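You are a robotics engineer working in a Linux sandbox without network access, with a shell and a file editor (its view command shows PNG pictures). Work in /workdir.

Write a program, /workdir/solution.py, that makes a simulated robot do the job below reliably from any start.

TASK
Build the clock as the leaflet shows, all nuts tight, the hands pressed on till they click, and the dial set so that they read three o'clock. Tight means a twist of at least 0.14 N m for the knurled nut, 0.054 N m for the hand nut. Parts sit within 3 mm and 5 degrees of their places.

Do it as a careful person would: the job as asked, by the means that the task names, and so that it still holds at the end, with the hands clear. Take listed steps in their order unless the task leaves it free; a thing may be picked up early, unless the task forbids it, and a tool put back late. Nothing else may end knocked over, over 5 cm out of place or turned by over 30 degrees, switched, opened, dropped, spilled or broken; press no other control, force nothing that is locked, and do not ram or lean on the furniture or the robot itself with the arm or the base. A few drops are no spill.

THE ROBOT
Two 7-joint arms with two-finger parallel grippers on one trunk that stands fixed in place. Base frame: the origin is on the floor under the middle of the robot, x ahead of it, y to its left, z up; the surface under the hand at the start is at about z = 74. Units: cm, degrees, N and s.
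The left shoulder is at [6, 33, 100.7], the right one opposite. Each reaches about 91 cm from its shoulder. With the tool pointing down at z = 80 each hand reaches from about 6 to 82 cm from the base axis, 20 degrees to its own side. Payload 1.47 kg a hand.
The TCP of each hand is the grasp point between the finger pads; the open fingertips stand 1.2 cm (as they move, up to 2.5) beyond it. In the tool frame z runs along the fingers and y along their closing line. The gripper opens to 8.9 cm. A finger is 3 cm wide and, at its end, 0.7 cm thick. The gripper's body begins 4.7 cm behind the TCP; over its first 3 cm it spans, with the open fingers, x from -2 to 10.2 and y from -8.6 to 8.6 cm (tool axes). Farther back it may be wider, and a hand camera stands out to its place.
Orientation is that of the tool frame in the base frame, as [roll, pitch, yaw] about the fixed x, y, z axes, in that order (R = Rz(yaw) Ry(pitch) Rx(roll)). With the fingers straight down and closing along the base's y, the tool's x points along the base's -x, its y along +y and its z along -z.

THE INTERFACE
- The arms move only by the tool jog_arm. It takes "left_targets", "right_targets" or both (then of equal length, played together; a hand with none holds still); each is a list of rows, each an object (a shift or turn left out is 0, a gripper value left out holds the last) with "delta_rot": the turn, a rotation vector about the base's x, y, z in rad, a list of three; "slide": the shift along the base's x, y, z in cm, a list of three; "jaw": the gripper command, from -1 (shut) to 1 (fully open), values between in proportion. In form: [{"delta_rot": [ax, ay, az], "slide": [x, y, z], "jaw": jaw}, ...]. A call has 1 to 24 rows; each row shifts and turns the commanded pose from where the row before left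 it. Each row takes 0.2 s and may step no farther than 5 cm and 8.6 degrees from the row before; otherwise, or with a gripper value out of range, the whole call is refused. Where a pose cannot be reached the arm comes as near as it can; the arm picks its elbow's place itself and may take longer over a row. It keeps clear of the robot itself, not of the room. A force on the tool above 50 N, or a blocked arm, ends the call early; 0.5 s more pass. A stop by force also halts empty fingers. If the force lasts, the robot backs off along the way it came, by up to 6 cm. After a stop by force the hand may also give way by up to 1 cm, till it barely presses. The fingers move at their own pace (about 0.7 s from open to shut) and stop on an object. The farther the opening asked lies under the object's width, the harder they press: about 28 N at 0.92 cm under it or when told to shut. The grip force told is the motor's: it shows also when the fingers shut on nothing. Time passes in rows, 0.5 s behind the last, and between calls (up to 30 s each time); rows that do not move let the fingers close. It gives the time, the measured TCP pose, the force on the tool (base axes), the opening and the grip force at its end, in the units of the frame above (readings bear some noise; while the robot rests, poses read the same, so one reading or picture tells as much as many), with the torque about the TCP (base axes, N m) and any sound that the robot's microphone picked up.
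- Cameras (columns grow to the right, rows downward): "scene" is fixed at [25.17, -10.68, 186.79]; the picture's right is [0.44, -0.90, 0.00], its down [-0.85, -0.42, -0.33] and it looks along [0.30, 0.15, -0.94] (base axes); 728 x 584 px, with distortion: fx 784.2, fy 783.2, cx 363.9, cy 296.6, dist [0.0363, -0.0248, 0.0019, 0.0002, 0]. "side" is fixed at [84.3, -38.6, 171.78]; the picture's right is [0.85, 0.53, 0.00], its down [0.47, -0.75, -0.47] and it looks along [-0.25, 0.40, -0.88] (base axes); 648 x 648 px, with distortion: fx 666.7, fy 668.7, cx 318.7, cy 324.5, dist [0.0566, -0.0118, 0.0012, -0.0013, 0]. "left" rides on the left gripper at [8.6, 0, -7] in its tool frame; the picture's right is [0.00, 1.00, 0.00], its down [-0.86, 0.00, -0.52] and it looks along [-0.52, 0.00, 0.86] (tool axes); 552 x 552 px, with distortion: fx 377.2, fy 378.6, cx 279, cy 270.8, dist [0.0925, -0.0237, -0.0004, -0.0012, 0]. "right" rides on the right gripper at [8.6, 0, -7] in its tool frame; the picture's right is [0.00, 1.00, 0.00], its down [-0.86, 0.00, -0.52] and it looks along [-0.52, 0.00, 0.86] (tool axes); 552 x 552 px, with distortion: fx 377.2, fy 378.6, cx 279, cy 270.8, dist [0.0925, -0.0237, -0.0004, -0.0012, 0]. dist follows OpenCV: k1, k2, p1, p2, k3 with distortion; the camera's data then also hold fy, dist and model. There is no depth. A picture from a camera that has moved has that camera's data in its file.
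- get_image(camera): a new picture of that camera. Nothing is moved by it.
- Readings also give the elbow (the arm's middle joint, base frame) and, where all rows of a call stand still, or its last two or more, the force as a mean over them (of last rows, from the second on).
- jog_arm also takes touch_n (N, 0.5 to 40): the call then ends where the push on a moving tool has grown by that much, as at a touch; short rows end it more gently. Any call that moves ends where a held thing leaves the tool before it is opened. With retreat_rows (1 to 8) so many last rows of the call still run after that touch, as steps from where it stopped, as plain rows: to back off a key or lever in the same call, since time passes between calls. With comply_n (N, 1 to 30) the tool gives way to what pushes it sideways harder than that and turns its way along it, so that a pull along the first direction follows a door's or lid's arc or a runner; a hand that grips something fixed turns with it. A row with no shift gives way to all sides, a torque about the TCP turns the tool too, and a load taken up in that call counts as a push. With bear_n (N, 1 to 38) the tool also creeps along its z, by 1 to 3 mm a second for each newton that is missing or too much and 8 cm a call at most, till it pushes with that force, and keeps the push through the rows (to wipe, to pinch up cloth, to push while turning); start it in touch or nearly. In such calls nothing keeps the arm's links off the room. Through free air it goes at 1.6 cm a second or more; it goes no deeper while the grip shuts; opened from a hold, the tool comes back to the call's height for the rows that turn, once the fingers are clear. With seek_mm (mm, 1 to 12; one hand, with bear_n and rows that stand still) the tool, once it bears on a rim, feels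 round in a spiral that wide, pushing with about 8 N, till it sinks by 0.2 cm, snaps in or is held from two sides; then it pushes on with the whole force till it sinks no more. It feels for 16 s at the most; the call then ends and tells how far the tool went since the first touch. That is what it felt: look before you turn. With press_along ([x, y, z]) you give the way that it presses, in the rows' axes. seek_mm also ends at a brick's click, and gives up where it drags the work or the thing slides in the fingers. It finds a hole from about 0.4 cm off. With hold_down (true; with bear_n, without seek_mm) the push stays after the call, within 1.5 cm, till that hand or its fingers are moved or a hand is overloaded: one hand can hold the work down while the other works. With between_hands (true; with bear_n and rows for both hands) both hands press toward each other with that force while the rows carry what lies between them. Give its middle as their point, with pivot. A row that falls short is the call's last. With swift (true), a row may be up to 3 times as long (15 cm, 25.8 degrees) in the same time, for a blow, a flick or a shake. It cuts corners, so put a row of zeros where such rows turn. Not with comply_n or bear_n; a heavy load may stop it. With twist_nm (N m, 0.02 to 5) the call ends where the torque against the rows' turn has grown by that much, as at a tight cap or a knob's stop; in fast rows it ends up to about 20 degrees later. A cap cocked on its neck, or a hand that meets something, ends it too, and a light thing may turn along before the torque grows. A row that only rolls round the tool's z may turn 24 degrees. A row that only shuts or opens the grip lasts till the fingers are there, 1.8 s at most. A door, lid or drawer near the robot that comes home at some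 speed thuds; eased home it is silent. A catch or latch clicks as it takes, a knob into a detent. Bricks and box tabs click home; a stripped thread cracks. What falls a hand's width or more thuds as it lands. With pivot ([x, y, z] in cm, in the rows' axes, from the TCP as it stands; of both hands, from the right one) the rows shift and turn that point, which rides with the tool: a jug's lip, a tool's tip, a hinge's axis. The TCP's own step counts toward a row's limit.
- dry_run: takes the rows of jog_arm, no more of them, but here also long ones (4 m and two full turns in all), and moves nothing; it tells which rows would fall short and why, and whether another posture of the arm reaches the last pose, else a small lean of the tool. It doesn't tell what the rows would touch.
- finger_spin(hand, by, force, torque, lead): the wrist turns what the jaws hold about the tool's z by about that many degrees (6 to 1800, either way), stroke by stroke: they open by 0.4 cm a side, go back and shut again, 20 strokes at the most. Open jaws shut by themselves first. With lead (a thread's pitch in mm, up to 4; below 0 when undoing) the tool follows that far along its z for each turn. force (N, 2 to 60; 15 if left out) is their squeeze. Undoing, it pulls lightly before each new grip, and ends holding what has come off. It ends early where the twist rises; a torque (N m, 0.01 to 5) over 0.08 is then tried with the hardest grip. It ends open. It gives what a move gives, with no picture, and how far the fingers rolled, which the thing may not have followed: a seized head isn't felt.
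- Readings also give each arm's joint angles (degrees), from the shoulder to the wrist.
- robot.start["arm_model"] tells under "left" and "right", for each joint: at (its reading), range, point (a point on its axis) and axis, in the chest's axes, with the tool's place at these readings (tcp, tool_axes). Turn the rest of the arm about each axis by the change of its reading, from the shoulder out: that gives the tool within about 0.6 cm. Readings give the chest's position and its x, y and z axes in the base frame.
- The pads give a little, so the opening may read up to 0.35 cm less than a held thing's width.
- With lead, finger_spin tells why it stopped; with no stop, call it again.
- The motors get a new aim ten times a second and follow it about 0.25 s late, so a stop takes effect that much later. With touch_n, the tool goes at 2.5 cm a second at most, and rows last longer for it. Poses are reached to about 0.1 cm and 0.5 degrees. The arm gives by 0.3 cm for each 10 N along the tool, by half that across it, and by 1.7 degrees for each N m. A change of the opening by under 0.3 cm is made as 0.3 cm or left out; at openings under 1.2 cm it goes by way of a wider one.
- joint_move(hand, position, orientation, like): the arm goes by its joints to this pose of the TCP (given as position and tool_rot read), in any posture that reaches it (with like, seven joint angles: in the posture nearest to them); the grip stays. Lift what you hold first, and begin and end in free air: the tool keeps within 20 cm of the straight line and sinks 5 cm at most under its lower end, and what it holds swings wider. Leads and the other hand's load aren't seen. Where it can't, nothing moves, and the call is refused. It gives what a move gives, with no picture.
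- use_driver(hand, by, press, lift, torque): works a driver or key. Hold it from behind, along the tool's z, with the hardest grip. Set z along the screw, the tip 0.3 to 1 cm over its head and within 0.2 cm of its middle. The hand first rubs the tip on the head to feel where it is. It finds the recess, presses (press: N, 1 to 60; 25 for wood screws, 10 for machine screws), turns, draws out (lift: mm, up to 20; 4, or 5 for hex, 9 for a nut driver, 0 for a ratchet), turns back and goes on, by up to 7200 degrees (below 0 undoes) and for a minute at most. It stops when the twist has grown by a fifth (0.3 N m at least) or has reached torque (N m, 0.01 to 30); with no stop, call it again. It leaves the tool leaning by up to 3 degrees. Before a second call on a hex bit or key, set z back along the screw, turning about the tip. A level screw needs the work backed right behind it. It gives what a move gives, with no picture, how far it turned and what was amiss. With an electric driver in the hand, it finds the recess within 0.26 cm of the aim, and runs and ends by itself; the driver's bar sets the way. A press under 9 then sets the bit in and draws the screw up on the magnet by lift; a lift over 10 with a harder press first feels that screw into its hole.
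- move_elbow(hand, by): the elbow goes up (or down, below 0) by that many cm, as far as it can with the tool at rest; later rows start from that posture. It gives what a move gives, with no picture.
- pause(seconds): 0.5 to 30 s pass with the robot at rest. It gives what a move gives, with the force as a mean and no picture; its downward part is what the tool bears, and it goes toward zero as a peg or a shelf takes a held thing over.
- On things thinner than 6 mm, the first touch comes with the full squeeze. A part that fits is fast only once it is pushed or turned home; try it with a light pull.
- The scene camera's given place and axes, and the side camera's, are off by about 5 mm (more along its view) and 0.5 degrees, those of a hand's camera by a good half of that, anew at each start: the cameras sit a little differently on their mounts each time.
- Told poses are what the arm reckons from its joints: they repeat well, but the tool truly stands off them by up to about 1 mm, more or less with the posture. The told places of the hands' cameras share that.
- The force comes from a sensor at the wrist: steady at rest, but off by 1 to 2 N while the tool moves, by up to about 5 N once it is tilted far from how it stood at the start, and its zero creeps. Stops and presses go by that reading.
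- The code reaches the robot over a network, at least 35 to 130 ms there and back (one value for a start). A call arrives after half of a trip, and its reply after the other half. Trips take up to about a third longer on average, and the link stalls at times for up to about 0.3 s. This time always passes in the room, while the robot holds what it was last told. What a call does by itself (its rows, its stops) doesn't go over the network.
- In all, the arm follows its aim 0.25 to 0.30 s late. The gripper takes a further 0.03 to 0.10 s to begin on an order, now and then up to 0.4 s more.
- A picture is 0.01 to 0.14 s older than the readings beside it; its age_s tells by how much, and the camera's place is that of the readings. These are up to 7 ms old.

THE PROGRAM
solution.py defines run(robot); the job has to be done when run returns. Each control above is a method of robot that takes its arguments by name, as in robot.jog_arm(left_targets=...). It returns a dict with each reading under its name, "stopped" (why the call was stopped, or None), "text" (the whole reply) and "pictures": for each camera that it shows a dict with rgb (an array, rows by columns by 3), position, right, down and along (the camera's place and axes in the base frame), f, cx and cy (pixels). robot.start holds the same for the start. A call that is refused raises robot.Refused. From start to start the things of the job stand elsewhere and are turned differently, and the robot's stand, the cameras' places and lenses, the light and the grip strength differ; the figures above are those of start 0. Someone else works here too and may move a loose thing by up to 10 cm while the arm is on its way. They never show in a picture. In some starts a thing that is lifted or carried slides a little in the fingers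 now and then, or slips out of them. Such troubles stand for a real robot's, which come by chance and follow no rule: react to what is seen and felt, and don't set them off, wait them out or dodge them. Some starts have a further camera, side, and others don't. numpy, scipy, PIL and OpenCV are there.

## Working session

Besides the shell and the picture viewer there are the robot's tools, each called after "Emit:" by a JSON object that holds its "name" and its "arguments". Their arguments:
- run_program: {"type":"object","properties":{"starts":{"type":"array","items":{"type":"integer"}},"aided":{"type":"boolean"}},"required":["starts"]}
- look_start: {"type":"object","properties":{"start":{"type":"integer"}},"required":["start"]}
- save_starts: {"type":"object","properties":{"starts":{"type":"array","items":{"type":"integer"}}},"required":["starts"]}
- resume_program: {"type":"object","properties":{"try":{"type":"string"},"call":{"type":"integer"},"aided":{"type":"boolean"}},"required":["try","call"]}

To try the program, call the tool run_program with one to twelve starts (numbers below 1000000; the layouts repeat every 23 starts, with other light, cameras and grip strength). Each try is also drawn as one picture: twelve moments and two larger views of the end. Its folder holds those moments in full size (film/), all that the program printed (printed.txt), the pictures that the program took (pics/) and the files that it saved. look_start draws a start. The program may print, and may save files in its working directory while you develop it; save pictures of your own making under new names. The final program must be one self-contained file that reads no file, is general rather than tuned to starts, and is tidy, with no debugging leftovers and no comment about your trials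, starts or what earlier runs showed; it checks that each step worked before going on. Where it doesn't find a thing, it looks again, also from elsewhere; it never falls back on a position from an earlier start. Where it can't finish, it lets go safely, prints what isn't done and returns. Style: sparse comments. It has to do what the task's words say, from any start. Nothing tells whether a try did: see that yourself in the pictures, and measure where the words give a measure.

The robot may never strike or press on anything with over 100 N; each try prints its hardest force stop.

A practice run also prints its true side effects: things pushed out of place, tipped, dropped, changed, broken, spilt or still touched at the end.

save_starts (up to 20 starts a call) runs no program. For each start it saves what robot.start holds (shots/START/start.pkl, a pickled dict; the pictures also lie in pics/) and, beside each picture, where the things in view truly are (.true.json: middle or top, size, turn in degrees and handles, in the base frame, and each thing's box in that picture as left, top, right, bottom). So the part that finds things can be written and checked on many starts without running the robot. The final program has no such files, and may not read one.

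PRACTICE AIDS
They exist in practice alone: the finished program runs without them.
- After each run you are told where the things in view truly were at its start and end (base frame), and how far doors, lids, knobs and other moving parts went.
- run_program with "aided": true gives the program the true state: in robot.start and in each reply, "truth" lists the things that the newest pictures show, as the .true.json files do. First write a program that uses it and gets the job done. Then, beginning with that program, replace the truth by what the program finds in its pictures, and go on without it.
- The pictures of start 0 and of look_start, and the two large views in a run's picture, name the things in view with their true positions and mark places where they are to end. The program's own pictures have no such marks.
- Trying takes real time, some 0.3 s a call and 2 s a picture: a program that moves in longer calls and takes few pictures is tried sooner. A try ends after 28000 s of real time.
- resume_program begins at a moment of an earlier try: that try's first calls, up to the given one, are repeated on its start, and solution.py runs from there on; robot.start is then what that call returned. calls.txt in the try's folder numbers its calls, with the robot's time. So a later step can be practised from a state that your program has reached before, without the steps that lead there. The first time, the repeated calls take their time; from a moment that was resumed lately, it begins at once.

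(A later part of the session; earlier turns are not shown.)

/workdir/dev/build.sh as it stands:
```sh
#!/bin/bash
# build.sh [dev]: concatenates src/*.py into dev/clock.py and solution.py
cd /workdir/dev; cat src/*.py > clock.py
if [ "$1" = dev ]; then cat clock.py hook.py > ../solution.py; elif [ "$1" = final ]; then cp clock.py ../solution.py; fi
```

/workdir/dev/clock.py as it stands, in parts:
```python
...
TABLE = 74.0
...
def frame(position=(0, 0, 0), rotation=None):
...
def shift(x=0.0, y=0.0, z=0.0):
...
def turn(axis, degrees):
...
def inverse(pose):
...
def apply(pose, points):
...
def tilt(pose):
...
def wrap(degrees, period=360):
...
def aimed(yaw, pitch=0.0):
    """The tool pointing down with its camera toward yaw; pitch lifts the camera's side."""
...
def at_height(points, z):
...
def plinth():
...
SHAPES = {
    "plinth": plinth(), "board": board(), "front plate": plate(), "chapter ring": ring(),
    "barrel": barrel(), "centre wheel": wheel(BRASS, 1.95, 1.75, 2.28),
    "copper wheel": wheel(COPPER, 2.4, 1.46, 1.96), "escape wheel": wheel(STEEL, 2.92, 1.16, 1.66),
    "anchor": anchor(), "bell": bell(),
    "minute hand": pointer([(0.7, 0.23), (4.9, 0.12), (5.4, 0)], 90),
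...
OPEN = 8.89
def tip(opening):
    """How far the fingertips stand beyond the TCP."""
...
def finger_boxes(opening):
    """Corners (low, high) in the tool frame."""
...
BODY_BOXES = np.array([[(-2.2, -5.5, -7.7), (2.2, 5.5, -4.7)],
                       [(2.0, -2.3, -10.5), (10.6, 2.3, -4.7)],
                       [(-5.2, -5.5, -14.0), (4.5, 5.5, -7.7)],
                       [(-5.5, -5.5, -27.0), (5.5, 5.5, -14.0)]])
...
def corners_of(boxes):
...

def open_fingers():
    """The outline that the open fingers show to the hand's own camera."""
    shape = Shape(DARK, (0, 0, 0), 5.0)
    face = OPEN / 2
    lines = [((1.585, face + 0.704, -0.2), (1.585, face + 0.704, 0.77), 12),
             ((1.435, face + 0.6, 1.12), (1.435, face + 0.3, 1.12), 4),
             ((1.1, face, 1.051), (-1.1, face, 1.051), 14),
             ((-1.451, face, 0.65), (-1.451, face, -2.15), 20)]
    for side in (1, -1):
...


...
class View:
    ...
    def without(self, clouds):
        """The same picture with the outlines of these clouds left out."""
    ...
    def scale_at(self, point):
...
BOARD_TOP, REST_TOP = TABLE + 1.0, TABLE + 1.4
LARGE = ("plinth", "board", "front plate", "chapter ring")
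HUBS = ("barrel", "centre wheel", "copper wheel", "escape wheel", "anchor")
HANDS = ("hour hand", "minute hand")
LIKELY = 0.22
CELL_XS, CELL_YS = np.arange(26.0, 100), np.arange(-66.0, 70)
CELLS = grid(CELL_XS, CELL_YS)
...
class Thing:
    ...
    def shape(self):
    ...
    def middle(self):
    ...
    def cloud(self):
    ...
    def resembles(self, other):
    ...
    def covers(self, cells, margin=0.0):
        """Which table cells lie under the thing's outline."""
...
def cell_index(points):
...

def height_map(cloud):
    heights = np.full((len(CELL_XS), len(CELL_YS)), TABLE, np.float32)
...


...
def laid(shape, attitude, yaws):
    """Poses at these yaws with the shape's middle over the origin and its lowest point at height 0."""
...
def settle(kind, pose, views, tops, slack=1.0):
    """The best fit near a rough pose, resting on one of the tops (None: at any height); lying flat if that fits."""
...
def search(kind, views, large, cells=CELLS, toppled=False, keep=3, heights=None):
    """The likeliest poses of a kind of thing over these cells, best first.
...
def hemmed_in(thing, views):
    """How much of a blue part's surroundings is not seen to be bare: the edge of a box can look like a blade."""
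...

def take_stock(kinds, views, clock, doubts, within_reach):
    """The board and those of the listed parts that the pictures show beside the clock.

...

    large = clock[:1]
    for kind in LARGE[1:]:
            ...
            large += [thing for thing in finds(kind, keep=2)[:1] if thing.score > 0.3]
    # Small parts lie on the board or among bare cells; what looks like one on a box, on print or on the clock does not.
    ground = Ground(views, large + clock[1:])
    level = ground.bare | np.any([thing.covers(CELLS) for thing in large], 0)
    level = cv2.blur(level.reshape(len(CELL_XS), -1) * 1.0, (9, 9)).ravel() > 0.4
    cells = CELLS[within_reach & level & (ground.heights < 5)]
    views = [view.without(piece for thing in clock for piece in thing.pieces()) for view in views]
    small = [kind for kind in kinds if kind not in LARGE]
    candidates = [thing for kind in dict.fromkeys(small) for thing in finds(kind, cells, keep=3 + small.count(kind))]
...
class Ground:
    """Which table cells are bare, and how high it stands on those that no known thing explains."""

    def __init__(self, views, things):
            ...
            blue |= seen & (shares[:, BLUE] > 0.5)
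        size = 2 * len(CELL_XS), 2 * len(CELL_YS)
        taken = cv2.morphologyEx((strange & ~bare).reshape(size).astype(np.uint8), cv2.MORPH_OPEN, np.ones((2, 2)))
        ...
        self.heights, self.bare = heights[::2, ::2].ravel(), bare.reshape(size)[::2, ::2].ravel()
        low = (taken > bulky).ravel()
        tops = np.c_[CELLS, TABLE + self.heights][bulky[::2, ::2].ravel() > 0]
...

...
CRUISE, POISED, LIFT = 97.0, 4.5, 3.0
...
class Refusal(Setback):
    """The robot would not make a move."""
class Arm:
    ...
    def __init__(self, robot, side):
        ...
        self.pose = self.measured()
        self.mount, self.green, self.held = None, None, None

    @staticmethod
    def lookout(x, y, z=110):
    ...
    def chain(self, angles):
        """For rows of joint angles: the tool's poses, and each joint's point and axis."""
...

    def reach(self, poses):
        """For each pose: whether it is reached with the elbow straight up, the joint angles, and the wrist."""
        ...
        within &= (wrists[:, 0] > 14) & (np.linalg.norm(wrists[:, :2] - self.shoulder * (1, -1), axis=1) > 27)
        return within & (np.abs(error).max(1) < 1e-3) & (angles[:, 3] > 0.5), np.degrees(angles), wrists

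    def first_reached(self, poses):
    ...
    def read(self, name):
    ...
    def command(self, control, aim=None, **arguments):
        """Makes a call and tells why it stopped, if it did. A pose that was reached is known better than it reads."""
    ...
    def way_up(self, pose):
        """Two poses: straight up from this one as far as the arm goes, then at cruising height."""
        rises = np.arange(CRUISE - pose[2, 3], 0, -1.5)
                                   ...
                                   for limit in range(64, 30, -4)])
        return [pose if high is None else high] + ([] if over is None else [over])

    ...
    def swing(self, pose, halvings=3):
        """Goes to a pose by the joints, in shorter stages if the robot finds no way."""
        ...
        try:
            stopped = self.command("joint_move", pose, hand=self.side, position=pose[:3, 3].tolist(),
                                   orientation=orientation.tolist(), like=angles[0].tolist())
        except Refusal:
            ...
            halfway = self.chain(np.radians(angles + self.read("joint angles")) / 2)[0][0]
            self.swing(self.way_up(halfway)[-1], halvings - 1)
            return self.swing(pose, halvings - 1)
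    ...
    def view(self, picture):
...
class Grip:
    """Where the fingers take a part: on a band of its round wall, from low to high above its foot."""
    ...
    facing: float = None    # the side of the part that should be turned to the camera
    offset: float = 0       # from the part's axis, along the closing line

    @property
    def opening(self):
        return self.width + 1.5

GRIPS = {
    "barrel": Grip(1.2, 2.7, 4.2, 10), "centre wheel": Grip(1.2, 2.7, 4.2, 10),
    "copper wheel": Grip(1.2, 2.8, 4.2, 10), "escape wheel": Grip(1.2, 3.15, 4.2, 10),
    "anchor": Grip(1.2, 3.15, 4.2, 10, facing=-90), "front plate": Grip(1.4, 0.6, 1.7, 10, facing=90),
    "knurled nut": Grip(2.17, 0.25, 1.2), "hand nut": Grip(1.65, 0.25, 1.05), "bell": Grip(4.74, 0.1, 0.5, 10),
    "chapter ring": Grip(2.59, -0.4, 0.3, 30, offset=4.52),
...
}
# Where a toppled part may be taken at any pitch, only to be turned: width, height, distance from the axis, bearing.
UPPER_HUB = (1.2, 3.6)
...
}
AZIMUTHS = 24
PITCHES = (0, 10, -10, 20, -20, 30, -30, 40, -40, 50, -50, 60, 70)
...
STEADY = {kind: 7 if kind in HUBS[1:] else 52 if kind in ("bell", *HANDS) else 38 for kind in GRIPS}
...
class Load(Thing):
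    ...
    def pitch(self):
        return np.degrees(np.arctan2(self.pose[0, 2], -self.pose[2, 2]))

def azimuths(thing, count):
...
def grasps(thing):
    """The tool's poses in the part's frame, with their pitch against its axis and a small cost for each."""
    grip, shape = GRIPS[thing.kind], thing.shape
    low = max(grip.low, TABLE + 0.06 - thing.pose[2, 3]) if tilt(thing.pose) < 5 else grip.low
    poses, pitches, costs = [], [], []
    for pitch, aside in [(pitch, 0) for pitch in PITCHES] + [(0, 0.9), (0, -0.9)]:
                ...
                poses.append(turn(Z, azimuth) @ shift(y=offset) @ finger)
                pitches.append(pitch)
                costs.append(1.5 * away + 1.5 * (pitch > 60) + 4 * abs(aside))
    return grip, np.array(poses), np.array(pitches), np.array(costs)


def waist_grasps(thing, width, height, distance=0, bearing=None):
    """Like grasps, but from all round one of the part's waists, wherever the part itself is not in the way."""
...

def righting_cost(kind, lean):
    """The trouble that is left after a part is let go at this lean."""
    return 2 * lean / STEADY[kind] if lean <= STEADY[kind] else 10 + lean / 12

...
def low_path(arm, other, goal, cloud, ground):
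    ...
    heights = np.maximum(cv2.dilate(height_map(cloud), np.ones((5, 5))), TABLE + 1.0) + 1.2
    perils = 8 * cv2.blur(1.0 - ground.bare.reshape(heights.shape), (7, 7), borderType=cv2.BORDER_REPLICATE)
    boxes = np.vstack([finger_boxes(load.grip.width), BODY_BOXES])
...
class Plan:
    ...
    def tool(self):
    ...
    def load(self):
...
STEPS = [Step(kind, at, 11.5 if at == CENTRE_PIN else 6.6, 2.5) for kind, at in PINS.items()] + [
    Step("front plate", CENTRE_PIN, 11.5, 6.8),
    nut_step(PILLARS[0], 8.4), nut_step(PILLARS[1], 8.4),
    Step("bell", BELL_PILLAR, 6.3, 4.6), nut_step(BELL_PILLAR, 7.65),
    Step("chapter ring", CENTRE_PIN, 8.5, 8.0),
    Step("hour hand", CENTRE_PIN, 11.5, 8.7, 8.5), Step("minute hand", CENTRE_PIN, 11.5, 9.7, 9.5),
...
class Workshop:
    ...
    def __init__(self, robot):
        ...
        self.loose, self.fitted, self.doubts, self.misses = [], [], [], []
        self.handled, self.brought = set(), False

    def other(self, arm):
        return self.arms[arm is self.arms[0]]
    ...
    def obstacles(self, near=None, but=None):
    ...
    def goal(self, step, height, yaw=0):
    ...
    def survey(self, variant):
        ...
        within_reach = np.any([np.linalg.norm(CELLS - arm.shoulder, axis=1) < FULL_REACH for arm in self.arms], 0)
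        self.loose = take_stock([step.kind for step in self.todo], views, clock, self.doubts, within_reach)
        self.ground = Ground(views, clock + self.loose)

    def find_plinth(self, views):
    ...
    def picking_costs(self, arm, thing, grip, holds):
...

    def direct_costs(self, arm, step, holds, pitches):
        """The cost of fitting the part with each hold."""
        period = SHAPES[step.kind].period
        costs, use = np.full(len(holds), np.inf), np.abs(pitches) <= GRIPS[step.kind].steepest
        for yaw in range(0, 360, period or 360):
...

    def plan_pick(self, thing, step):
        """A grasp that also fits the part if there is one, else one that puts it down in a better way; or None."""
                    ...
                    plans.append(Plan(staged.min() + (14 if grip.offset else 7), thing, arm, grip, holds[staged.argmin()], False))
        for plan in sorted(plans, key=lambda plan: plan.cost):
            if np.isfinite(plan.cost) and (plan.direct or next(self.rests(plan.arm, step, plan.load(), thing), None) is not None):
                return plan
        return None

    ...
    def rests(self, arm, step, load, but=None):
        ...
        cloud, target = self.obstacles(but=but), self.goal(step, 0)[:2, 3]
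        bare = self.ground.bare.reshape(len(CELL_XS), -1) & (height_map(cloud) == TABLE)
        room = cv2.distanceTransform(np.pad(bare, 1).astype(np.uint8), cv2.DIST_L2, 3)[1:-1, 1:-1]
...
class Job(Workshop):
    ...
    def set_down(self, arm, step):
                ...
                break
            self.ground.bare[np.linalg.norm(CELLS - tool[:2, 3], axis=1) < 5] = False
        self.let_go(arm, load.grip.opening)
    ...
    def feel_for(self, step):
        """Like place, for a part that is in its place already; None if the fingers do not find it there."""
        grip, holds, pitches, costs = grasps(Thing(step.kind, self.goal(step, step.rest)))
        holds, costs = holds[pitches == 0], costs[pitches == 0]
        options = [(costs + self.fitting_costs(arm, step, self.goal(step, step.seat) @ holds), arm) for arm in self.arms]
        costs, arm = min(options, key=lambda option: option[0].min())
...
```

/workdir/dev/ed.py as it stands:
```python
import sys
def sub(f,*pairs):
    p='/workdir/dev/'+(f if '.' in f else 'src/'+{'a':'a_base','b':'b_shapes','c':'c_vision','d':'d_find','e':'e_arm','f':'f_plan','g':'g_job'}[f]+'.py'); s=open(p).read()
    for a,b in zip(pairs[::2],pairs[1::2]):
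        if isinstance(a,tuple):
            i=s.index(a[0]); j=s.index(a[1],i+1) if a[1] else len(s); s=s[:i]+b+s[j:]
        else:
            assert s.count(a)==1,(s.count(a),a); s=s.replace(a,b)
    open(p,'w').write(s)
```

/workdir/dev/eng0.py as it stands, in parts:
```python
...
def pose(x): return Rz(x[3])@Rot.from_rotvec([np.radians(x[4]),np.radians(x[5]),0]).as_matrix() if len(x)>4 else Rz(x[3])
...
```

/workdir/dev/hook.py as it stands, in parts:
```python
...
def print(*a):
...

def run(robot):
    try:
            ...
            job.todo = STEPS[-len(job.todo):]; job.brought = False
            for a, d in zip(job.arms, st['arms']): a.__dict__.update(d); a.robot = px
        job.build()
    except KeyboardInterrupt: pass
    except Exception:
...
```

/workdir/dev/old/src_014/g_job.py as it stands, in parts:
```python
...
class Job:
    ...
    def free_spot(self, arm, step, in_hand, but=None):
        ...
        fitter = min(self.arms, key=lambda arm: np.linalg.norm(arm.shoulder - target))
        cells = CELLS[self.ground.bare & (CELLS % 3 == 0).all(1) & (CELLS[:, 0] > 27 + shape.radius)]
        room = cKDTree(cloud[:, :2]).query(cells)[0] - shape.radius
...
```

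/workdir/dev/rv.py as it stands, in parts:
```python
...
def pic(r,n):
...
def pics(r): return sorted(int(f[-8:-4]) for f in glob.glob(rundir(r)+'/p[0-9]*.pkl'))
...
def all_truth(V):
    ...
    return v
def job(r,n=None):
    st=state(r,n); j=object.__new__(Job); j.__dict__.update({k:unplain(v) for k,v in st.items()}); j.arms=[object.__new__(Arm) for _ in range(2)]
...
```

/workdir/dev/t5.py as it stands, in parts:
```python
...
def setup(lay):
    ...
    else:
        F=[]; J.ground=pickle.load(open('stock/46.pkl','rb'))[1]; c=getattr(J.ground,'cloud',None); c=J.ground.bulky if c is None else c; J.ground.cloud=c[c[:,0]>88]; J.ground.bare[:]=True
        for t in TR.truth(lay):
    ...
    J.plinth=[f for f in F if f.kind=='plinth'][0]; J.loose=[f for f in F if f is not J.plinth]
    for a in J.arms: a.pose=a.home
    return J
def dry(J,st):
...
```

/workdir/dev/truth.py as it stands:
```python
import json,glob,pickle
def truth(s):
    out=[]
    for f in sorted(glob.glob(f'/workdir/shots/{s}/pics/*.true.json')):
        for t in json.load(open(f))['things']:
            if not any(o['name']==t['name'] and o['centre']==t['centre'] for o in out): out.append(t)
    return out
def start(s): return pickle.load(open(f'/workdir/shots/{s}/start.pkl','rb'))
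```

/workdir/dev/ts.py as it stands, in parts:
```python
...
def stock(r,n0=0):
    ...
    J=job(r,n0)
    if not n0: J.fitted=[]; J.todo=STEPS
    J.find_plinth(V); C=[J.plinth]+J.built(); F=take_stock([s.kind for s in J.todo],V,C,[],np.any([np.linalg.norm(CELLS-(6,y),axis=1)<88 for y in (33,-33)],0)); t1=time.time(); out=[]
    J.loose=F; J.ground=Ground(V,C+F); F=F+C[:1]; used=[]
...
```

View /workdir/view/a.png

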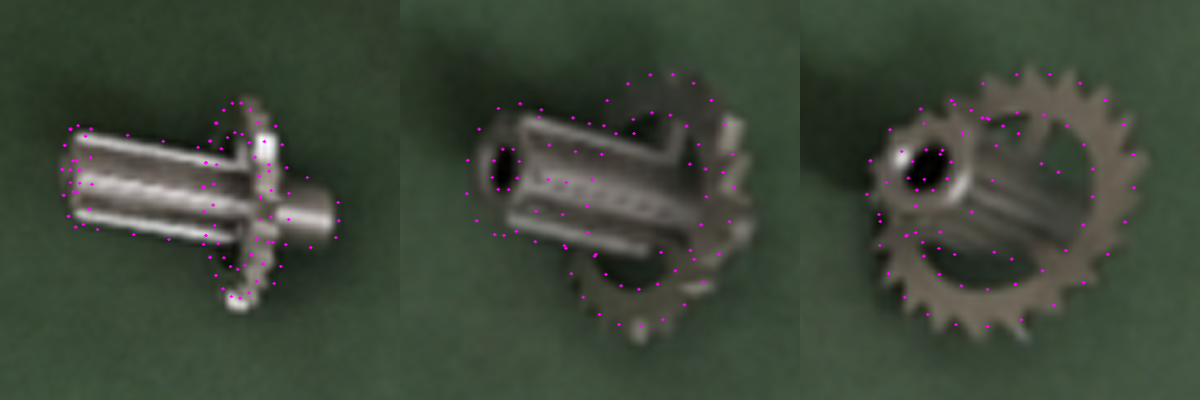

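```bash
cd /workdir/dev; export OMP_NUM_THREADS=1; mkdir -p old/v025; cp src/*.py old/v025/; cat > /tmp/e.py <<'E'
from ed import sub
sub('d',
'np.arange(-66.0, 70)','np.arange(-70.0, 70)',
('def take_stock','    large = clock[:1]'),'''def take_stock(kinds, views, clock, doubts, within_reach, was_bare):
    """The board and those of the listed parts that the pictures show beside the clock.

    doubts are things that did not stand a closer look; the same kind at the same place counts for less.
    """
    def finds(kind, *where, **how):
        things = search(kind, views, large, *where, **how)
        for thing in things:
            thing.score -= 0.12 * sum(thing.resembles(doubt) for doubt in doubts) + hemmed_in(thing, views)
            if kind not in LARGE:
                # Print and the table's edge can look like a part; what lies where it was bare before is one.
                thing.score -= 0.6 * np.mean(~level[cell_index(thing.cloud())])
                thing.score += 0.15 * (np.linalg.norm(new - thing.middle[:2], axis=1) < 1.5).any()
        return sorted(things, key=Thing.credit, reverse=True)

''',
("    # Small parts lie on the board or among","    views = [view.without(piece"),'''    ground = Ground(views, large + clock[1:])
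    flat = ground.bare | as_map(np.any([thing.covers(CELLS) for thing in large], 0))
    level = ~morph(~flat, cv2.MORPH_OPEN, 9)
    new = ground.low[morph(was_bare, cv2.MORPH_ERODE, 3)[cell_index(ground.low)], :2]
    cells = CELLS[within_reach & level.ravel()]
''',
'def height_map(cloud):','''def as_map(values):
    return values.reshape(len(CELL_XS), len(CELL_YS))


def morph(mask, operation, size):
    return cv2.morphologyEx(mask.astype(np.uint8), operation, np.ones((size, size))) > 0


def height_map(cloud):''',
("        size = 2 * len(CELL_XS), 2","        low = (taken"),'''        sighted, bare, strange, blue = (mask.reshape(2 * len(CELL_XS), -1) for mask in (sighted, bare, strange, blue))
        taken = morph(strange & ~bare, cv2.MORPH_OPEN, 2)
        # Blue patches are taken to be a box that goes on out of sight, other bulky ones a leaning card.
        box = morph(taken & blue, cv2.MORPH_OPEN, 6)
        for _ in range(12):
            box = morph(box, cv2.MORPH_DILATE, 3) & ~bare & (taken | ~sighted)
        taken |= box
        bulky = morph(taken, cv2.MORPH_OPEN, 15) | box
        run = np.zeros(bare.shape)
        for row in range(1, len(run)):
            run[row] = (run[row - 1] + 0.5) * bulky[row]
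        heights = np.where(box, 11, np.clip(1.8 * run, REST_TOP - TABLE, 27))
        top = cells[morph(bare, cv2.MORPH_OPEN, 5).ravel()]
        self.bare, self.edges = bare[::2, ::2], np.array([top.min(0), top.max(0)])
''',
("        low = (taken",None),'''        tops = np.c_[CELLS, TABLE + heights[::2, ::2].ravel()][bulky[::2, ::2].ravel()]
        posts = tops[(tops[:, :2] % 2 == 0).all(1)]
        sides = [posts[posts[:, 2] > z] * (X + Y) + z * Z for z in TABLE + np.arange(2, 26, 3)]
        self.low, self.bulky = at_height(cells[(taken & ~bulky).ravel()], REST_TOP), np.vstack([tops, *sides])
''',
'''"""Which table cells are bare, and how high it stands on those that no known thing explains."""''',
'''"""Which table cells are bare, where the table ends, and what stands on it that no known thing explains."""''')
sub('b','def open_fingers','''HAND_OUTLINE = corners_of(np.vstack([BODY_BOXES, finger_boxes(OPEN)])).reshape(-1, 3)


def open_fingers''')
sub('e',
"        self.mount, self.green, self.held = None, None, None\n","        self.mount, self.green, self.held = None, None, None\n        self.edges = CELLS[[0, -1]]\n",
"        return within & (np.abs(error)","        within &= self.clear_of_walls(poses)\n        return within & (np.abs(error)",
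"    def reach(self, poses):",'''    def clear_of_walls(self, poses):
        """A wall may stand wherever the table ends."""
        outline = (HAND_OUTLINE @ poses[:, :3, :3].transpose(0, 2, 1) + poses[:, None, :3, 3])[..., :2]
        return (outline < self.edges[1] - 1).all((1, 2)) & (outline[..., 1] > self.edges[0, 1] + 1).all(1)

    def reach(self, poses):''',
('        """Two poses: straight up','        return [pose if high'),'''        """Two poses: straight up from this one as far as the arm goes, then at cruising height with room to turn."""
        rises = np.arange(CRUISE - pose[2, 3], 0, -1.5)
        high = self.first_reached([shift(z=rise) @ pose for rise in (*rises, 0)])
        right, left = self.edges[:, 1] + (13, -13) - pose[1, 3]
        over = shift(0, np.clip(0, right, left), max(0, CRUISE - pose[2, 3])) @ pose
        inward = self.shoulder - over[:2, 3]
        over = self.first_reached([shift(*inward * max(0, 1 - limit / np.linalg.norm(inward))) @ over
                                   for limit in range(64, 30, -4)])
''',
('''        try:
            stopped = self.command("joint_move"''','''            self.swing(self.way_up(halfway)'''),'''        way = self.chain(np.radians(np.linspace(self.read("joint angles"), angles[0], 13)))[0]
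        try:
            if not self.clear_of_walls(way[1:]).all():
                raise Refusal(f"the {self.side} arm would swing beyond the table")
            stopped = self.command("joint_move", pose, hand=self.side, position=pose[:3, 3].tolist(),
                                   orientation=orientation.tolist(), like=angles[0].tolist())
        except Refusal:
            if not halvings:
                raise
''',
"self.way_up(halfway)[-1]","self.way_up(way[6])[-1]")
sub('f',"ground.bare.reshape(heights.shape)","ground.bare")
sub('g',
"        self.loose = take_stock([step.kind for step in self.todo], views, clock, self.doubts, within_reach)\n        self.ground = Ground(views, clock + self.loose)\n",
'''        self.loose = take_stock([step.kind for step in self.todo], views, clock, self.doubts, within_reach, self.was_bare)
        self.ground = Ground(views, clock + self.loose)
        self.was_bare |= self.ground.bare
        for arm in self.arms:
            arm.edges = self.ground.edges
''',
"        self.handled, self.brought = set(), False\n","        self.handled, self.brought = set(), False\n        self.was_bare = as_map(np.zeros(len(CELLS), bool))\n",
"self.ground.bare.reshape(len(CELL_XS), -1) &","self.ground.bare &",
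"self.ground.bare[np.linalg.norm(CELLS - tool[:2, 3], axis=1) < 5] = False","self.ground.bare[as_map(np.linalg.norm(CELLS - tool[:2, 3], axis=1) < 5)] = False")
E
PYTHONPATH=. python3 /tmp/e.py; ./build.sh; grep -n "\.heights\|\.bare" src/*.py rv.py t5.py ts.py | cut -c1-150
```

```text
src/d_find.py:308:    flat = ground.bare | as_map(np.any([thing.covers(CELLS) for thing in large], 0))
src/d_find.py:391:        self.bare, self.edges = bare[::2, ::2], np.array([top.min(0), top.max(0)])
src/f_plan.py:166:    perils = 8 * cv2.blur(1.0 - ground.bare, (7, 7), borderType=cv2.BORDER_REPLICATE)
src/g_job.py:117:        self.was_bare |= self.ground.bare
src/g_job.py:249:        bare = self.ground.bare & (height_map(cloud) == TABLE)
src/g_job.py:387:            self.ground.bare[as_map(np.linalg.norm(CELLS - tool[:2, 3], axis=1) < 5)] = False
rv.py:58:    im=np.zeros((len(CELL_XS)*k,len(CELL_YS)*k,3),np.uint8); im[...,1]=cv2.resize(j.ground.bare.reshape(len(CELL_XS),-1).astype(np.uint8)*70,
t5.py:9:        F=[]; J.ground=pickle.load(open('stock/46.pkl','rb'))[1]; c=getattr(J.ground,'cloud',None); c=J.ground.bulky if c is None else c; J.gr
```

```bash
cd /workdir/dev; export OMP_NUM_THREADS=1; cat > /tmp/e.py <<'E'
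from ed import sub
sub('d',
'np.arange(-70.0, 70)','np.arange(-76.0, 77)',
"flat = ground.bare | as_map","flat = was_bare | ground.bare | as_map",
"        top = cells[morph(bare, cv2.MORPH_OPEN, 5).ravel()]\n        self.bare, self.edges = bare[::2, ::2], np.array([top.min(0), top.max(0)])\n","",
"        self.low, self.bulky = at_height","        self.bare = bare[::2, ::2]\n        self.low, self.bulky = at_height",
"are bare, where the table ends, and","are bare, and")
sub('g',
"        for arm in self.arms:\n            arm.edges = self.ground.edges\n",
"        table = CELLS[morph(self.was_bare, cv2.MORPH_OPEN, 3).ravel()]\n        for arm in self.arms:\n            arm.edges = np.array([table.min(0), table.max(0)])\n")
sub('e',"(outline < self.edges[1] - 1).all((1, 2)) & (outline[..., 1] > self.edges[0, 1] + 1)","(outline < self.edges[1] - 0.5).all((1, 2)) & (outline[..., 1] > self.edges[0, 1] + 0.5)")
UP='''def upgrade(j):
    if j.ground is not None and j.ground.bare.ndim==1:
        j.ground.bare=np.pad(j.ground.bare.reshape(74,-1),((0,0),(10,7)))
    if getattr(j,'was_bare',None) is None or not j.was_bare.any():
        j.was_bare=j.ground.bare.copy() if j.ground is not None else as_map(np.zeros(len(CELLS),bool))
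    table=CELLS[morph(j.was_bare,cv2.MORPH_OPEN,3).ravel()] if j.was_bare.any() else CELLS
    for a in j.arms: a.edges=np.array([table.min(0),table.max(0)])
    return j
'''
sub('rv.py','def job(r,n=None):',UP+'def job(r,n=None):',"a.__dict__.update(d)\n    return j","a.__dict__.update(d)\n    return upgrade(j)")
sub('hook.py','def run(robot):',UP+'def run(robot):',"a.robot = px\n","a.robot = px\n            upgrade(job)\n")
sub('ts.py',"J.todo=STEPS\n","J.todo=STEPS; J.was_bare[:]=False\n    else: J.was_bare=job(r,1).was_bare\n","for y in (33,-33)],0));","for y in (33,-33)],0),J.was_bare);")
sub('t5.py',"    for a in J.arms: a.pose=a.home\n    return J","    for a in J.arms: a.pose=a.home\n    return upgrade(J)")
E
PYTHONPATH=. python3 /tmp/e.py; ./build.sh
R=$(python3 -c "import json;print(' '.join(json.load(open('layruns.json')).values()))"); set -- $R
(python3 ts.py ${@:1:11} > o1.txt 2>&1 &  python3 ts.py ${@:12} 025_start95:217 025_start114:89 > o2.txt 2>&1; wait); cat o1.txt o2.txt
```

```text
025_start92 0 8s escape w s0.43 e0.2 y0 t0/0
021_start73 0 8s 
025_start94 0 7s 
025_start97 0 7s 
015_start52 0 7s 
025_start104 0 8s 
021_start70 0 13s minute hand MISSING
025_start95 0 9s FALSE knurled nut s0.31 [ 79. -37.  75.]
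019_start53 0 8s escape w s0.45 e0.0 y0 t0/0
017_start57 0 24s copper w s0.30 e0.2 y0 t64/64; escape w s0.41 e0.2 y0 t0/0
019_start82 0 16s copper w s0.40 e0.2 y0 t59/59; anchor s0.50 e0.1 y0 t68/68; knurled  s0.61 e0.1 y0 t7/13
019_start60 0 14s anchor s0.47 e0.3 y1 t86/86
025_start100 0 8s escape w s0.43 e0.2 y0 t0/0
021_start78 0 8s bell s0.75 e0.2 y0 t4/0
025_start102 0 8s 
024_start86 0 8s 
024_start87 0 28s escape w s0.31 e0.1 y0 t0/0; FALSE knurled nut s0.23 [ 93. -20.  75.]
024_start88 0 7s 
024_start89 0 8s 
024_start90 0 9s escape w s0.44 e0.1 y0 t0/0; FALSE knurled nut s0.37 [ 45. -52.  75.]
025_start114 0 8s 
025_start95 217 23s escape w s0.42 e0.3 y0 t128/131; FALSE knurled nut s0.29 [ 66. -23.  75.]
025_start114 89 12s 
```

```bash
cd /workdir/dev; export OMP_NUM_THREADS=1; cat > tracks.py <<'E'
# recorded track calls: (run, kind, pics, reported pose)
import glob,re,os
def tracks(pattern,kinds):
    for d in sorted(glob.glob('/workdir/runs/'+pattern)):
        r=os.path.basename(d); last=[]
        if not os.path.exists(d+'/trace.txt'): continue
        for l in open(d+'/trace.txt'):
            if m:=re.match(r'   \.(\d+) pic',l): last.append(int(m[1]))
            if m:=re.match(r'track\(.*?\): (\w+) s([\d.]+) (.*?) at \[(.*?)\] y(\S+) t(\d+)(?:.*true tilt (\d+))?',l):
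                if m[3] in kinds: yield r,m[3],last[-1],[float(x) for x in m[4].split()],float(m[5]),int(m[6]),m[7] and int(m[7]),float(m[2])
E
cat > u4.py <<'E'
from rv import *
from tracks import tracks
for r,k,n,p,y,t,T,s in tracks('02[45]*',HANDS):
    if t>25: continue
    v=pic(r,n); sh=SHAPES[k]; P=shift(p[0],p[1],74 if p[2]<74.6 else 75)@turn(Z,y); top=[P[2,3]]
    F=P@shift(z=.5)@turn(X if k=='hour hand' else Y,180)@shift(z=-.5)
    a,b=settle(k,P,[v],top,.6),settle(k,F,[v],top,.6)
    print(r[4:],k[:4],n,'T',T,'sc %.0f'%v.scale_at(P[:3,3]),'up %.2f t%.0f'%(a.score,tilt(a.pose)),'down %.2f t%.0f'%(b.score,tilt(b.pose)),'%.2f'%(b.score-a.score))
E
python3 u4.py | awk '{printf "%s%s",$0,(NR%2?" | ":"\n")}'
```

```text
start71 hour 326 T 0 sc 17 up 0.72 t0 down 0.60 t167 -0.12 | start71 hour 328 T 0 sc 22 up 0.69 t0 down 0.50 t180 -0.19
start71 minu 363 T 0 sc 17 up 0.67 t0 down 0.65 t180 -0.02 | start71 minu 365 T 0 sc 23 up 0.64 t0 down 0.60 t180 -0.04
start86 hour 376 T 0 sc 17 up 0.74 t0 down 0.69 t161 -0.06 | start86 hour 378 T 0 sc 24 up 0.72 t0 down 0.63 t164 -0.08
start86 minu 410 T 0 sc 17 up 0.76 t0 down 0.68 t180 -0.08 | start86 minu 412 T 0 sc 23 up 0.73 t0 down 0.57 t180 -0.16
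start87 hour 403 T 0 sc 17 up 0.72 t0 down 0.68 t162 -0.05 | start87 hour 405 T 0 sc 22 up 0.71 t0 down 0.67 t162 -0.04
start87 minu 438 T 0 sc 17 up 0.66 t0 down 0.51 t180 -0.14 | start87 minu 440 T 0 sc 22 up 0.66 t0 down 0.46 t180 -0.20
start88 hour 338 T 0 sc 16 up 0.66 t0 down 0.63 t162 -0.04 | start88 hour 340 T 0 sc 22 up 0.66 t0 down 0.64 t162 -0.03
start88 minu 372 T 0 sc 16 up 0.67 t0 down 0.64 t180 -0.03 | start88 minu 374 T 0 sc 22 up 0.63 t0 down 0.58 t180 -0.05
start89 hour 332 T 0 sc 16 up 0.64 t0 down 0.63 t162 -0.02 | start89 hour 334 T 0 sc 22 up 0.67 t0 down 0.61 t163 -0.06
start89 minu 366 T 0 sc 16 up 0.67 t0 down 0.63 t180 -0.04 | start89 minu 368 T 0 sc 22 up 0.66 t0 down 0.60 t180 -0.06
start90 hour 697 T 0 sc 17 up 0.78 t0 down 0.73 t160 -0.05 | start90 hour 699 T 0 sc 23 up 0.76 t0 down 0.71 t163 -0.05
start90 minu 730 T 0 sc 17 up 0.83 t0 down 0.73 t180 -0.09 | start90 minu 732 T 0 sc 22 up 0.75 t0 down 0.60 t180 -0.15
start100 hour 591 T 0 sc 17 up 0.78 t0 down 0.62 t169 -0.16 | start100 hour 593 T 0 sc 23 up 0.73 t0 down 0.50 t180 -0.23
start100 hour 729 T 0 sc 17 up 0.75 t0 down 0.58 t170 -0.18 | start100 hour 731 T 0 sc 23 up 0.71 t0 down 0.47 t180 -0.24
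start100 minu 763 T 0 sc 17 up 0.73 t0 down 0.65 t180 -0.08 | start100 minu 765 T 0 sc 22 up 0.69 t0 down 0.57 t180 -0.12
start100 minu 804 T 0 sc 16 up 0.70 t0 down 0.64 t180 -0.06 | start100 minu 806 T 0 sc 22 up 0.64 t0 down 0.56 t180 -0.08
start100 minu 845 T 0 sc 17 up 0.66 t0 down 0.62 t180 -0.04 | start100 minu 847 T 0 sc 22 up 0.64 t0 down 0.54 t180 -0.10
start104 hour 725 T 0 sc 17 up 0.72 t0 down 0.68 t160 -0.04 | start104 hour 727 T 0 sc 23 up 0.70 t0 down 0.67 t163 -0.03
start104 minu 759 T 0 sc 17 up 0.68 t0 down 0.60 t180 -0.08 | start104 minu 761 T 0 sc 23 up 0.66 t0 down 0.50 t180 -0.17
start104 minu 818 T 0 sc 17 up 0.72 t0 down 0.68 t180 -0.04 | start104 minu 820 T 0 sc 22 up 0.70 t0 down 0.65 t180 -0.05
start92 hour 810 T 0 sc 17 up 0.72 t0 down 0.66 t163 -0.06 | start92 hour 812 T 0 sc 23 up 0.70 t0 down 0.63 t161 -0.07
start92 minu 845 T 0 sc 17 up 0.75 t0 down 0.71 t180 -0.04 | start92 minu 847 T 0 sc 23 up 0.69 t0 down 0.63 t180 -0.06
start92 minu 886 T 180 sc 17 up 0.73 t11 down 0.69 t180 -0.04 | start92 minu 890 T 180 sc 17 up 0.65 t0 down 0.68 t169 0.03
start92 minu 894 T 180 sc 17 up 0.66 t0 down 0.70 t180 0.04 | start92 minu 896 T 180 sc 23 up 0.70 t14 down 0.66 t180 -0.04
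start92 minu 901 T 180 sc 17 up 0.72 t13 down 0.71 t180 -0.01 | start92 minu 934 T 180 sc 17 up 0.68 t0 down 0.71 t180 0.03
start92 minu 938 T 180 sc 17 up 0.74 t11 down 0.74 t169 -0.00 | start92 minu 942 T 180 sc 17 up 0.64 t0 down 0.69 t169 0.05
start92 minu 946 T 180 sc 17 up 0.67 t0 down 0.69 t180 0.02 | start92 minu 948 T 180 sc 23 up 0.70 t14 down 0.66 t180 -0.04
start92 minu 981 T 180 sc 17 up 0.66 t0 down 0.68 t180 0.02 | start92 minu 983 T 180 sc 23 up 0.71 t15 down 0.65 t180 -0.05
start92 minu 1029 T 180 sc 17 up 0.73 t12 down 0.73 t170 -0.00 | start92 minu 1033 T 180 sc 17 up 0.66 t0 down 0.67 t180 0.01
start92 minu 1037 T 180 sc 17 up 0.66 t0 down 0.70 t180 0.03 | start92 minu 1041 T 180 sc 16 up 0.70 t14 down 0.65 t180 -0.05
start92 minu 1043 T 180 sc 22 up 0.62 t20 down 0.64 t180 0.02 | start92 minu 1079 T 180 sc 17 up 0.71 t0 down 0.72 t180 0.01
start92 minu 1083 T 180 sc 17 up 0.70 t0 down 0.69 t180 -0.01 | start92 minu 1085 T 180 sc 22 up 0.66 t0 down 0.68 t180 0.02
```

```bash
cd /workdir/dev; export OMP_NUM_THREADS=1; cat > u4.py <<'E'
from rv import *
L=[('025_start92',n) for n in (4,859,907,954,1002)]+[(r,4) for r in list(json.load(open('layruns.json')).values())[1:14]]
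for r,n0 in L:
    V=[pic(r,n) for n in [n for n in pics(r) if n>=n0][:12]]; o=''
    for t in all_truth(V):
        k=t['kind']
        if k not in HANDS or t['centre'][2]>77: continue
        sh=SHAPES[k]; c=(sh.cloud.min(0)+sh.cloud.max(0))/2; top=74 if t['centre'][2]<75.2 else 75
        best=[]
        for dy in ((0,180) if t['tilt']>90 else (0,)):
            P=frame([*t['centre'][:2],top+.5])@turn(Z,t['yaw']+dy)@frame(-c)
            F=P@shift(z=.5)@turn(X if k=='hour hand' else Y,180)@shift(z=-.5)
            best.append((settle(k,P,V,[top]),settle(k,F,V,[top])))
        a,b=max(best,key=lambda b:b[0].score)
        o+=' | %s T%d up %.2f t%.0f down %.2f t%.0f %.2f'%(k[:4],t['tilt'],a.score,tilt(a.pose),b.score,tilt(b.pose),b.score-a.score)
    print(r[4:],n0,o)
E
python3 u4.py
```

```text
start92 4  | hour T0 up 0.76 t0 down 0.60 t166 -0.16 | minu T0 up 0.63 t0 down 0.48 t180 -0.15
start92 859  | minu T180 up 0.61 t0 down 0.67 t180 0.06
start92 907  | minu T180 up 0.63 t12 down 0.68 t180 0.06
start92 954  | minu T180 up 0.58 t0 down 0.63 t180 0.05
start92 1002  | minu T180 up 0.61 t0 down 0.66 t180 0.05
start73 4  | hour T0 up 0.75 t0 down 0.65 t166 -0.10 | minu T0 up 0.72 t0 down 0.72 t180 0.00
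start94 4  | hour T0 up 0.75 t0 down 0.70 t168 -0.05 | minu T0 up 0.78 t0 down 0.77 t180 -0.00
start97 4  | hour T0 up 0.69 t0 down 0.63 t169 -0.06 | minu T0 up 0.68 t0 down 0.64 t170 -0.03
start52 4  | hour T0 up 0.75 t0 down 0.59 t166 -0.16 | minu T0 up 0.75 t0 down 0.67 t170 -0.09
start104 4  | hour T0 up 0.66 t0 down 0.54 t165 -0.13 | minu T0 up 0.73 t0 down 0.56 t170 -0.16
start70 4  | hour T0 up 0.70 t0 down 0.50 t166 -0.21 | minu T0 up 0.27 t0 down 0.24 t170 -0.03
start95 4  | hour T0 up 0.77 t0 down 0.58 t166 -0.19 | minu T0 up 0.76 t0 down 0.58 t170 -0.18
start53 4  | hour T0 up 0.71 t0 down 0.65 t167 -0.06 | minu T0 up 0.74 t0 down 0.72 t180 -0.02
start57 4  | hour T0 up 0.75 t0 down 0.56 t166 -0.19 | minu T0 up 0.75 t0 down 0.72 t171 -0.03
start82 4  | hour T0 up 0.67 t0 down 0.50 t165 -0.17 | minu T0 up 0.67 t0 down 0.49 t180 -0.19
start60 4  | hour T0 up 0.75 t0 down 0.70 t168 -0.05 | minu T0 up 0.65 t0 down 0.56 t170 -0.09
start100 4  | hour T0 up 0.69 t0 down 0.52 t164 -0.17 | minu T0 up 0.62 t0 down 0.55 t180 -0.06
start78 4  | hour T0 up 0.68 t0 down 0.54 t165 -0.14 | minu T0 up 0.66 t0 down 0.60 t167 -0.06
```

```bash
cd /workdir/dev; export OMP_NUM_THREADS=1; cat > u5.py <<'E'
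# coverage of the planner for parts that lie against or on the plinth
from t5 import *
def scenario(rng,idx,where):
    st=STEPS[idx]; sh=SHAPES[st.kind]; lay=int(rng.choice([0,1,2,3,4,5,8,10,11,12,14,17,20,22]))
    J=setup(lay); J.todo=STEPS[idx:]; J.fitted=[Thing(s.kind,shift(*s.at,s.seat)) for s in STEPS[:idx]]
    keep=[s.kind for s in STEPS[idx+1:]]+['board']; J.loose=[t for t in J.loose if t.kind in keep and t.kind!=st.kind]
    A=[np.eye(4)]+[a for a in sh.attitudes if (tilt(a)<170 or st.kind in HANDS+('bell',)) and not (st.kind in HANDS and tilt(a)<170)]
    cl=J.obstacles(); T=cKDTree(cl)
    hi=cKDTree(cl[cl[:,2]>76.6])
    while True:
        P=laid(sh,A[rng.integers(len(A))],[rng.uniform(0,360)])[0]
        if where=='side':
            c=rng.uniform((-17,-13),(17,13)); P=J.plinth.pose@shift(*c,0)@P; q=apply(inverse(J.plinth.pose)@P,sh.cloud)
            d=np.maximum(np.abs(q[:,0])-12,np.abs(q[:,1])-7.5)[q[:,2]<2.45].min()
            if 0<d<.4 and T.query(apply(P,sh.cloud))[0].min()>.1: break
        else:
            c=rng.uniform((-11,-6.5),(11,6.5)); P=J.plinth.pose@shift(*c,2.45)@P
            if hi.query(apply(P,sh.cloud))[0].min()>.2 and not(idx>5 and abs(c[0])<9 and -4<c[1]<1): break
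    t=Thing(st.kind,P,astray=where=='deck'); J.loose.append(t); return J,st,t,c
if __name__=='__main__':
  rng=np.random.default_rng(int(sys.argv[1])); N=int(sys.argv[3])
  for idx in (0,1,2,3,4,6,8,9,11,12,13):
    out=[]; t0=time.time()
    for i in range(N):
        J,st,t,c=scenario(rng,idx,sys.argv[2]); p=J.plan_pick(t,st)
        out.append(('.' if p.direct else 'o') if p else '[t%.0f %.0f,%.0f]'%(tilt(t.pose),*c))
    print(sys.argv[2],STEPS[idx].kind[:8],'%.0fs'%(time.time()-t0),''.join(out),flush=True)
E
(python3 u5.py 1 side 14 > o1.txt 2>&1 & python3 u5.py 1 deck 14 > o2.txt 2>&1; wait); cat o1.txt o2.txt
```

```text
side barrel 3s [t121 -5,10]o.o.[t121 5,-10][t121 -15,-7].oo[t121 -1,-11]o.[t121 -15,3]
side centre w 4s .o...[t125 -1,-10]....oo.[t125 14,6]
side copper w 3s [t126 1,-9][t126 14,6][t126 9,-10]o[t126 11,10].o.o..[t126 14,4]o.
side escape w 3s oo[t128 -13,7]..ooo[t128 13,9]o..oo
side anchor 6s .ooooooooooooo
side knurled  2s o[t90 -14,1][t90 -6,9]o[t90 -7,-9]o.[t90 13,3]o[t90 13,-1][t90 -13,-5][t90 -2,-9][t90 -1,-9][t90 -13,-1]
side bell 5s .o..oo[t180 -3,10][t180 3,-10].o.oo.
side knurled  6s o...[t90 6,-9]..[t90 -2,-9]......
side hour han 5s [t0 1,-8].[t0 3,-8][t180 6,-8][t180 1,8][t180 6,8]ooo.oo[t0 -3,-8][t180 -1,11]
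side minute h 6s .o...o.[t0 -13,1][t0 13,3]o..[t0 -10,-8][t0 -13,6]
side hand nut 4s [t90 6,9].[t90 13,4].[t90 -9,9]..[t90 -2,9]o[t0 -4,-9][t90 4,-8][t0 13,3][t0 -12,-9][t90 9,-8]
deck barrel 4s .[t121 -5,-4]...ooo...o.o
deck centre w 4s ooo..oo....oo[t125 7,-6]
deck copper w 4s oo[t126 -1,-5]oo.[t126 -3,-6]...ooo.
deck escape w 4s oooo.o..oo..o[t70 -7,3]
deck anchor 12s .oooo[t86 6,-4]oooooooo
deck knurled  5s .o.o[t90 2,2].o.[t90 5,-6].[t0 6,-5][t90 -1,-5][t90 6,-5][t90 -7,5]
deck bell 6s .o[t180 -5,5]....[t0 -11,0]o[t180 -2,-6].[t180 -5,3]oo
deck knurled  6s oo...oo[t90 -3,4]o[t90 -4,3].o..
deck hour han 10s .[t180 -6,3]o[t0 -10,2][t0 -4,3]o..[t0 -3,4][t180 -1,4]oo[t0 3,-6]o
deck minute h 12s oo[t0 4,3][t180 4,4]o[t180 -1,3][t0 -5,6].[t0 -2,4].[t180 10,2]o..
deck hand nut 6s .[t90 6,-5]oo[t90 1,5][t90 -11,6][t0 4,4][t90 7,2][t90 -9,0][t90 6,2].[t0 -9,1][t0 -1,-4].
```

```bash
cd /workdir/dev; export OMP_NUM_THREADS=1; cat > /tmp/e.py <<'E'
from ed import sub
sub('f',
"    offset: float = 0       # from the part's axis, along the closing line\n","    offset: float = 0       # from the part's axis, along the closing line\n    slack: float = 1.5\n",
"return self.width + 1.5","return self.width + self.slack",
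("# Where a toppled part may","AZIMUTHS = 24"),'''# Where a part may be pinched, only to be turned or moved: width, height, distance from the axis, bearing.
UPPER_HUB = (1.2, 3.6)
WAISTS = {
    "barrel": [(5.44, 0.43), (4.3, 1.0), UPPER_HUB], "centre wheel": [(4.4, 1.8), (1.55, 0.6), UPPER_HUB],
    "copper wheel": [(3.76, 2.25), (1.55, 0.8), UPPER_HUB], "escape wheel": [(3.16, 2.77), (1.55, 1.0), UPPER_HUB],
    "anchor": [(1.2, 1.2), UPPER_HUB, (0.5, 2.8, 1.7, -36.4), (0.5, 2.8, 1.7, -143.6)],
    "bell": [(4.74, 0.3)], "knurled nut": [(2.17, 0.6)], "hand nut": [(1.65, 0.55)],
    **{hand: [(1.42, 0.3), (1.42, 0.75)] for hand in HANDS},
}
# The same between two faces: thickness, height, distance from the axis.
FACES = {
    "barrel": [(1.12, 0.84, 1.9)], "knurled nut": [(1.2, 0.6, 0.5)], "hand nut": [(1.08, 0.54, 0.4)],
    **{kind: [(4.2, 2.1, 0.2)] for kind in HUBS[1:]}, **{hand: [(1.0, 0.5, 0.3)] for hand in HANDS},
}
''',
("def waist_grasps","def righting_cost"),'''def pinches(thing, cramped):
    """Yields sets like that of grasps, from all round each place where the part may be pinched."""
    bearings = azimuths(thing, 2 * AZIMUTHS if cramped else AZIMUTHS if thing.shape.period else 2)
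    for width, height, *arm in WAISTS.get(thing.kind, []):
        waist = turn(Z, arm[1]) @ shift(arm[0], 0, height) if arm else shift(z=height)
        yield pinch(thing, width, [waist @ turn(Z, bearing) for bearing in ((0, 180) if arm else bearings)], cramped)
    for width, height, distance in FACES.get(thing.kind, []) if cramped else []:
        yield pinch(thing, width, [turn(Z, bearing) @ shift(distance, 0, height) @ turn(X, side)
                                   for bearing in bearings[::6] for side in (90, -90)], cramped)


def pinch(thing, width, lines, cramped):
    """The holds that close along the y axis of one of these poses, wherever the part itself is not in the way."""
    pads = np.array([(0, 0.9), (0, 0.5), (0.95, 0.45), (-0.95, 0.45), (1.25, 0.55), (-1.25, 0.55)]
                    + cramped * [(0, 0.25), (1.35, 0.25), (-1.35, 0.25), (1.35, 1.2), (-1.35, 1.2)])
    approaches = np.array([line @ aimed(0, pitch) for line in lines for pitch in range(-170, 181, 10)])
    approaches = approaches[approaches[:, :, 2] @ thing.pose[2] < -0.47]
    poses = (approaches[:, None] @ [shift(aside, 0, depth - tip(width)) for aside, depth in pads]).reshape(-1, 4, 4)
    costs = np.tile(2 + pads[:, 0] ** 2 - np.minimum(0.9, pads[:, 1]), len(approaches))
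    costs += 4 * np.abs(poses[:, :, 1] @ thing.pose[2])
    x, y, z = np.moveaxis((thing.shape.cloud - poses[:, None, :3, 3]) @ poses[:, :3, :3], -1, 0)
    free = ~((z < -3.8) | (np.abs(x) < 1.78) & (np.abs(y) > width / 2 + 0.16) & (z < tip(width) + 0.2)).any(1)
    return Grip(width, 0, 0.3, slack=0.8 if cramped else 1.5), poses[free], costs[free]


def pitches_of(holds):
    """How far the tool is pitched against the part's axis in each hold."""
    return np.round(np.degrees(np.arctan2(holds[..., 2, 0], -holds[..., 2, 2])), 3)


def least_leans(holds):
    """How nearly upright the part can be put down with each hold."""
    left = np.radians(np.maximum(0, np.abs(wrap(pitches_of(holds) - 17.5)) - 52.5))
    return np.degrees(np.arccos(np.cos(left) * np.hypot(holds[:, 2, 0], holds[:, 2, 2]).clip(0, 1)))


''',
"    return 2 * lean / STEADY[kind] if lean <= STEADY[kind] else 10 + lean / 12","    return np.where(lean <= STEADY[kind], 2 * lean / STEADY[kind], 10 + lean / 12)",
"        return np.degrees(np.arctan2(self.pose[0, 2], -self.pose[2, 2]))","        return pitches_of(inverse(self.pose))",
'''with their pitch against its axis and a small cost for each."""''','''with a small cost for each."""''',
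"    poses, pitches, costs = [], [], []","    poses, costs = [], []",
"                pitches.append(pitch)\n","",
"np.array(poses), np.array(pitches), np.array(costs)","np.array(poses), np.array(costs)")
sub('g',
"def direct_costs(self, arm, step, holds, pitches):","def direct_costs(self, arm, step, holds):",
"        period = SHAPES[step.kind].period\n","        period, pitches = SHAPES[step.kind].period, pitches_of(holds)\n",
("    def plan_pick","        for plan in sorted(plans"),'''    def plan_pick(self, thing, step, cramped=False):
        """A grasp that also fits the part if there is one, else one that puts it down in a better way; or None."""
        families = [] if cramped else [grasps(thing)]
        if cramped or tilt(thing.pose) > 25:
            families += pinches(thing, cramped)
        plans = []
        for arm in self.arms:
            for grip, holds, costs in families:
                costs = costs + self.picking_costs(arm, thing, grip, holds)
                if grip is GRIPS[thing.kind]:
                    direct = costs + self.direct_costs(arm, step, holds)
                    plans.append(Plan(direct.min(), thing, arm, grip, holds[direct.argmin()], True))
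                pitches = pitches_of(holds)
                costs += np.abs(pitches) / 30 + righting_cost(thing.kind, least_leans(holds)) + (14 if grip.offset else 7)
                for pitch in set(pitches):
                    best = np.where(pitches == pitch, costs, np.inf).argmin()
                    plans.append(Plan(costs[best] if pitches[best] == pitch else np.inf, thing, arm, grip, holds[best], False))
''',
"                return plan\n        return None","                return plan\n        return None if cramped else self.plan_pick(thing, step, True)",
"        grip, holds, pitches, costs = grasps(Thing(step.kind, self.goal(step, step.rest)))\n        holds, costs = holds[pitches == 0], costs[pitches == 0]\n",
"        grip, holds, costs = grasps(Thing(step.kind, self.goal(step, step.rest)))\n        holds, costs = holds[pitches_of(holds) == 0], costs[pitches_of(holds) == 0]\n")
sub('u5.py',"('.' if p.direct else 'o')","('.' if p.direct else 'o' if p.grip.slack>1 else 'F' if abs(p.hold[2,1])>.9 else 'C')")
E
PYTHONPATH=. python3 /tmp/e.py; ./build.sh; (python3 u5.py 1 side 14 > o1.txt 2>&1 & python3 u5.py 1 deck 14 > o2.txt 2>&1; wait); cat o1.txt o2.txt
```

```text
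side barrel 13s Co.o.CC.ooCo.C
side centre w 5s .o...o....oo.o
side copper w 12s ooCoC.o.o..Co.
side escape w 4s ooo..ooooo..oo
side anchor 6s .ooooooooooooo
side knurled  15s o[t90 -14,1]FoFo.FoC[t90 -13,-5]CCC
side bell 16s .o..ooCC.o.oo.
side knurled  10s o...C..F......
side hour han 14s [t0 1,-8].[t0 3,-8]CC[t180 6,8]ooo.ooCC
side minute h 14s .o...o.CCo..CC
side hand nut 16s C.C.F..FoCFC[t0 -12,-9][t90 9,-8]
deck barrel 10s .F...ooo...o.o
deck centre w 5s ooo..oo....ooo
deck copper w 13s ooCoo.o...ooo.
deck escape w 5s oooo.o..oo..oo
deck anchor 15s .ooooCoooooooo
deck knurled  40s .o.oF.o.o.C[t90 -1,-5][t90 6,-5]F
deck bell 36s .oC....[t0 -11,0]oC.[t180 -5,3]oo
deck knurled  14s oo...oooo[t90 -4,3].o..
deck hour han 56s .[t180 -6,3]o[t0 -10,2][t0 -4,3]o..[t0 -3,4][t180 -1,4]oo[t0 3,-6]o
deck minute h 51s oo[t0 4,3][t180 4,4]o[t180 -1,3]C.[t0 -2,4].Co..
deck hand nut 79s .FooF[t90 -11,6][t0 4,4]C[t90 -9,0][t90 6,2].[t0 -9,1][t0 -1,-4].
```

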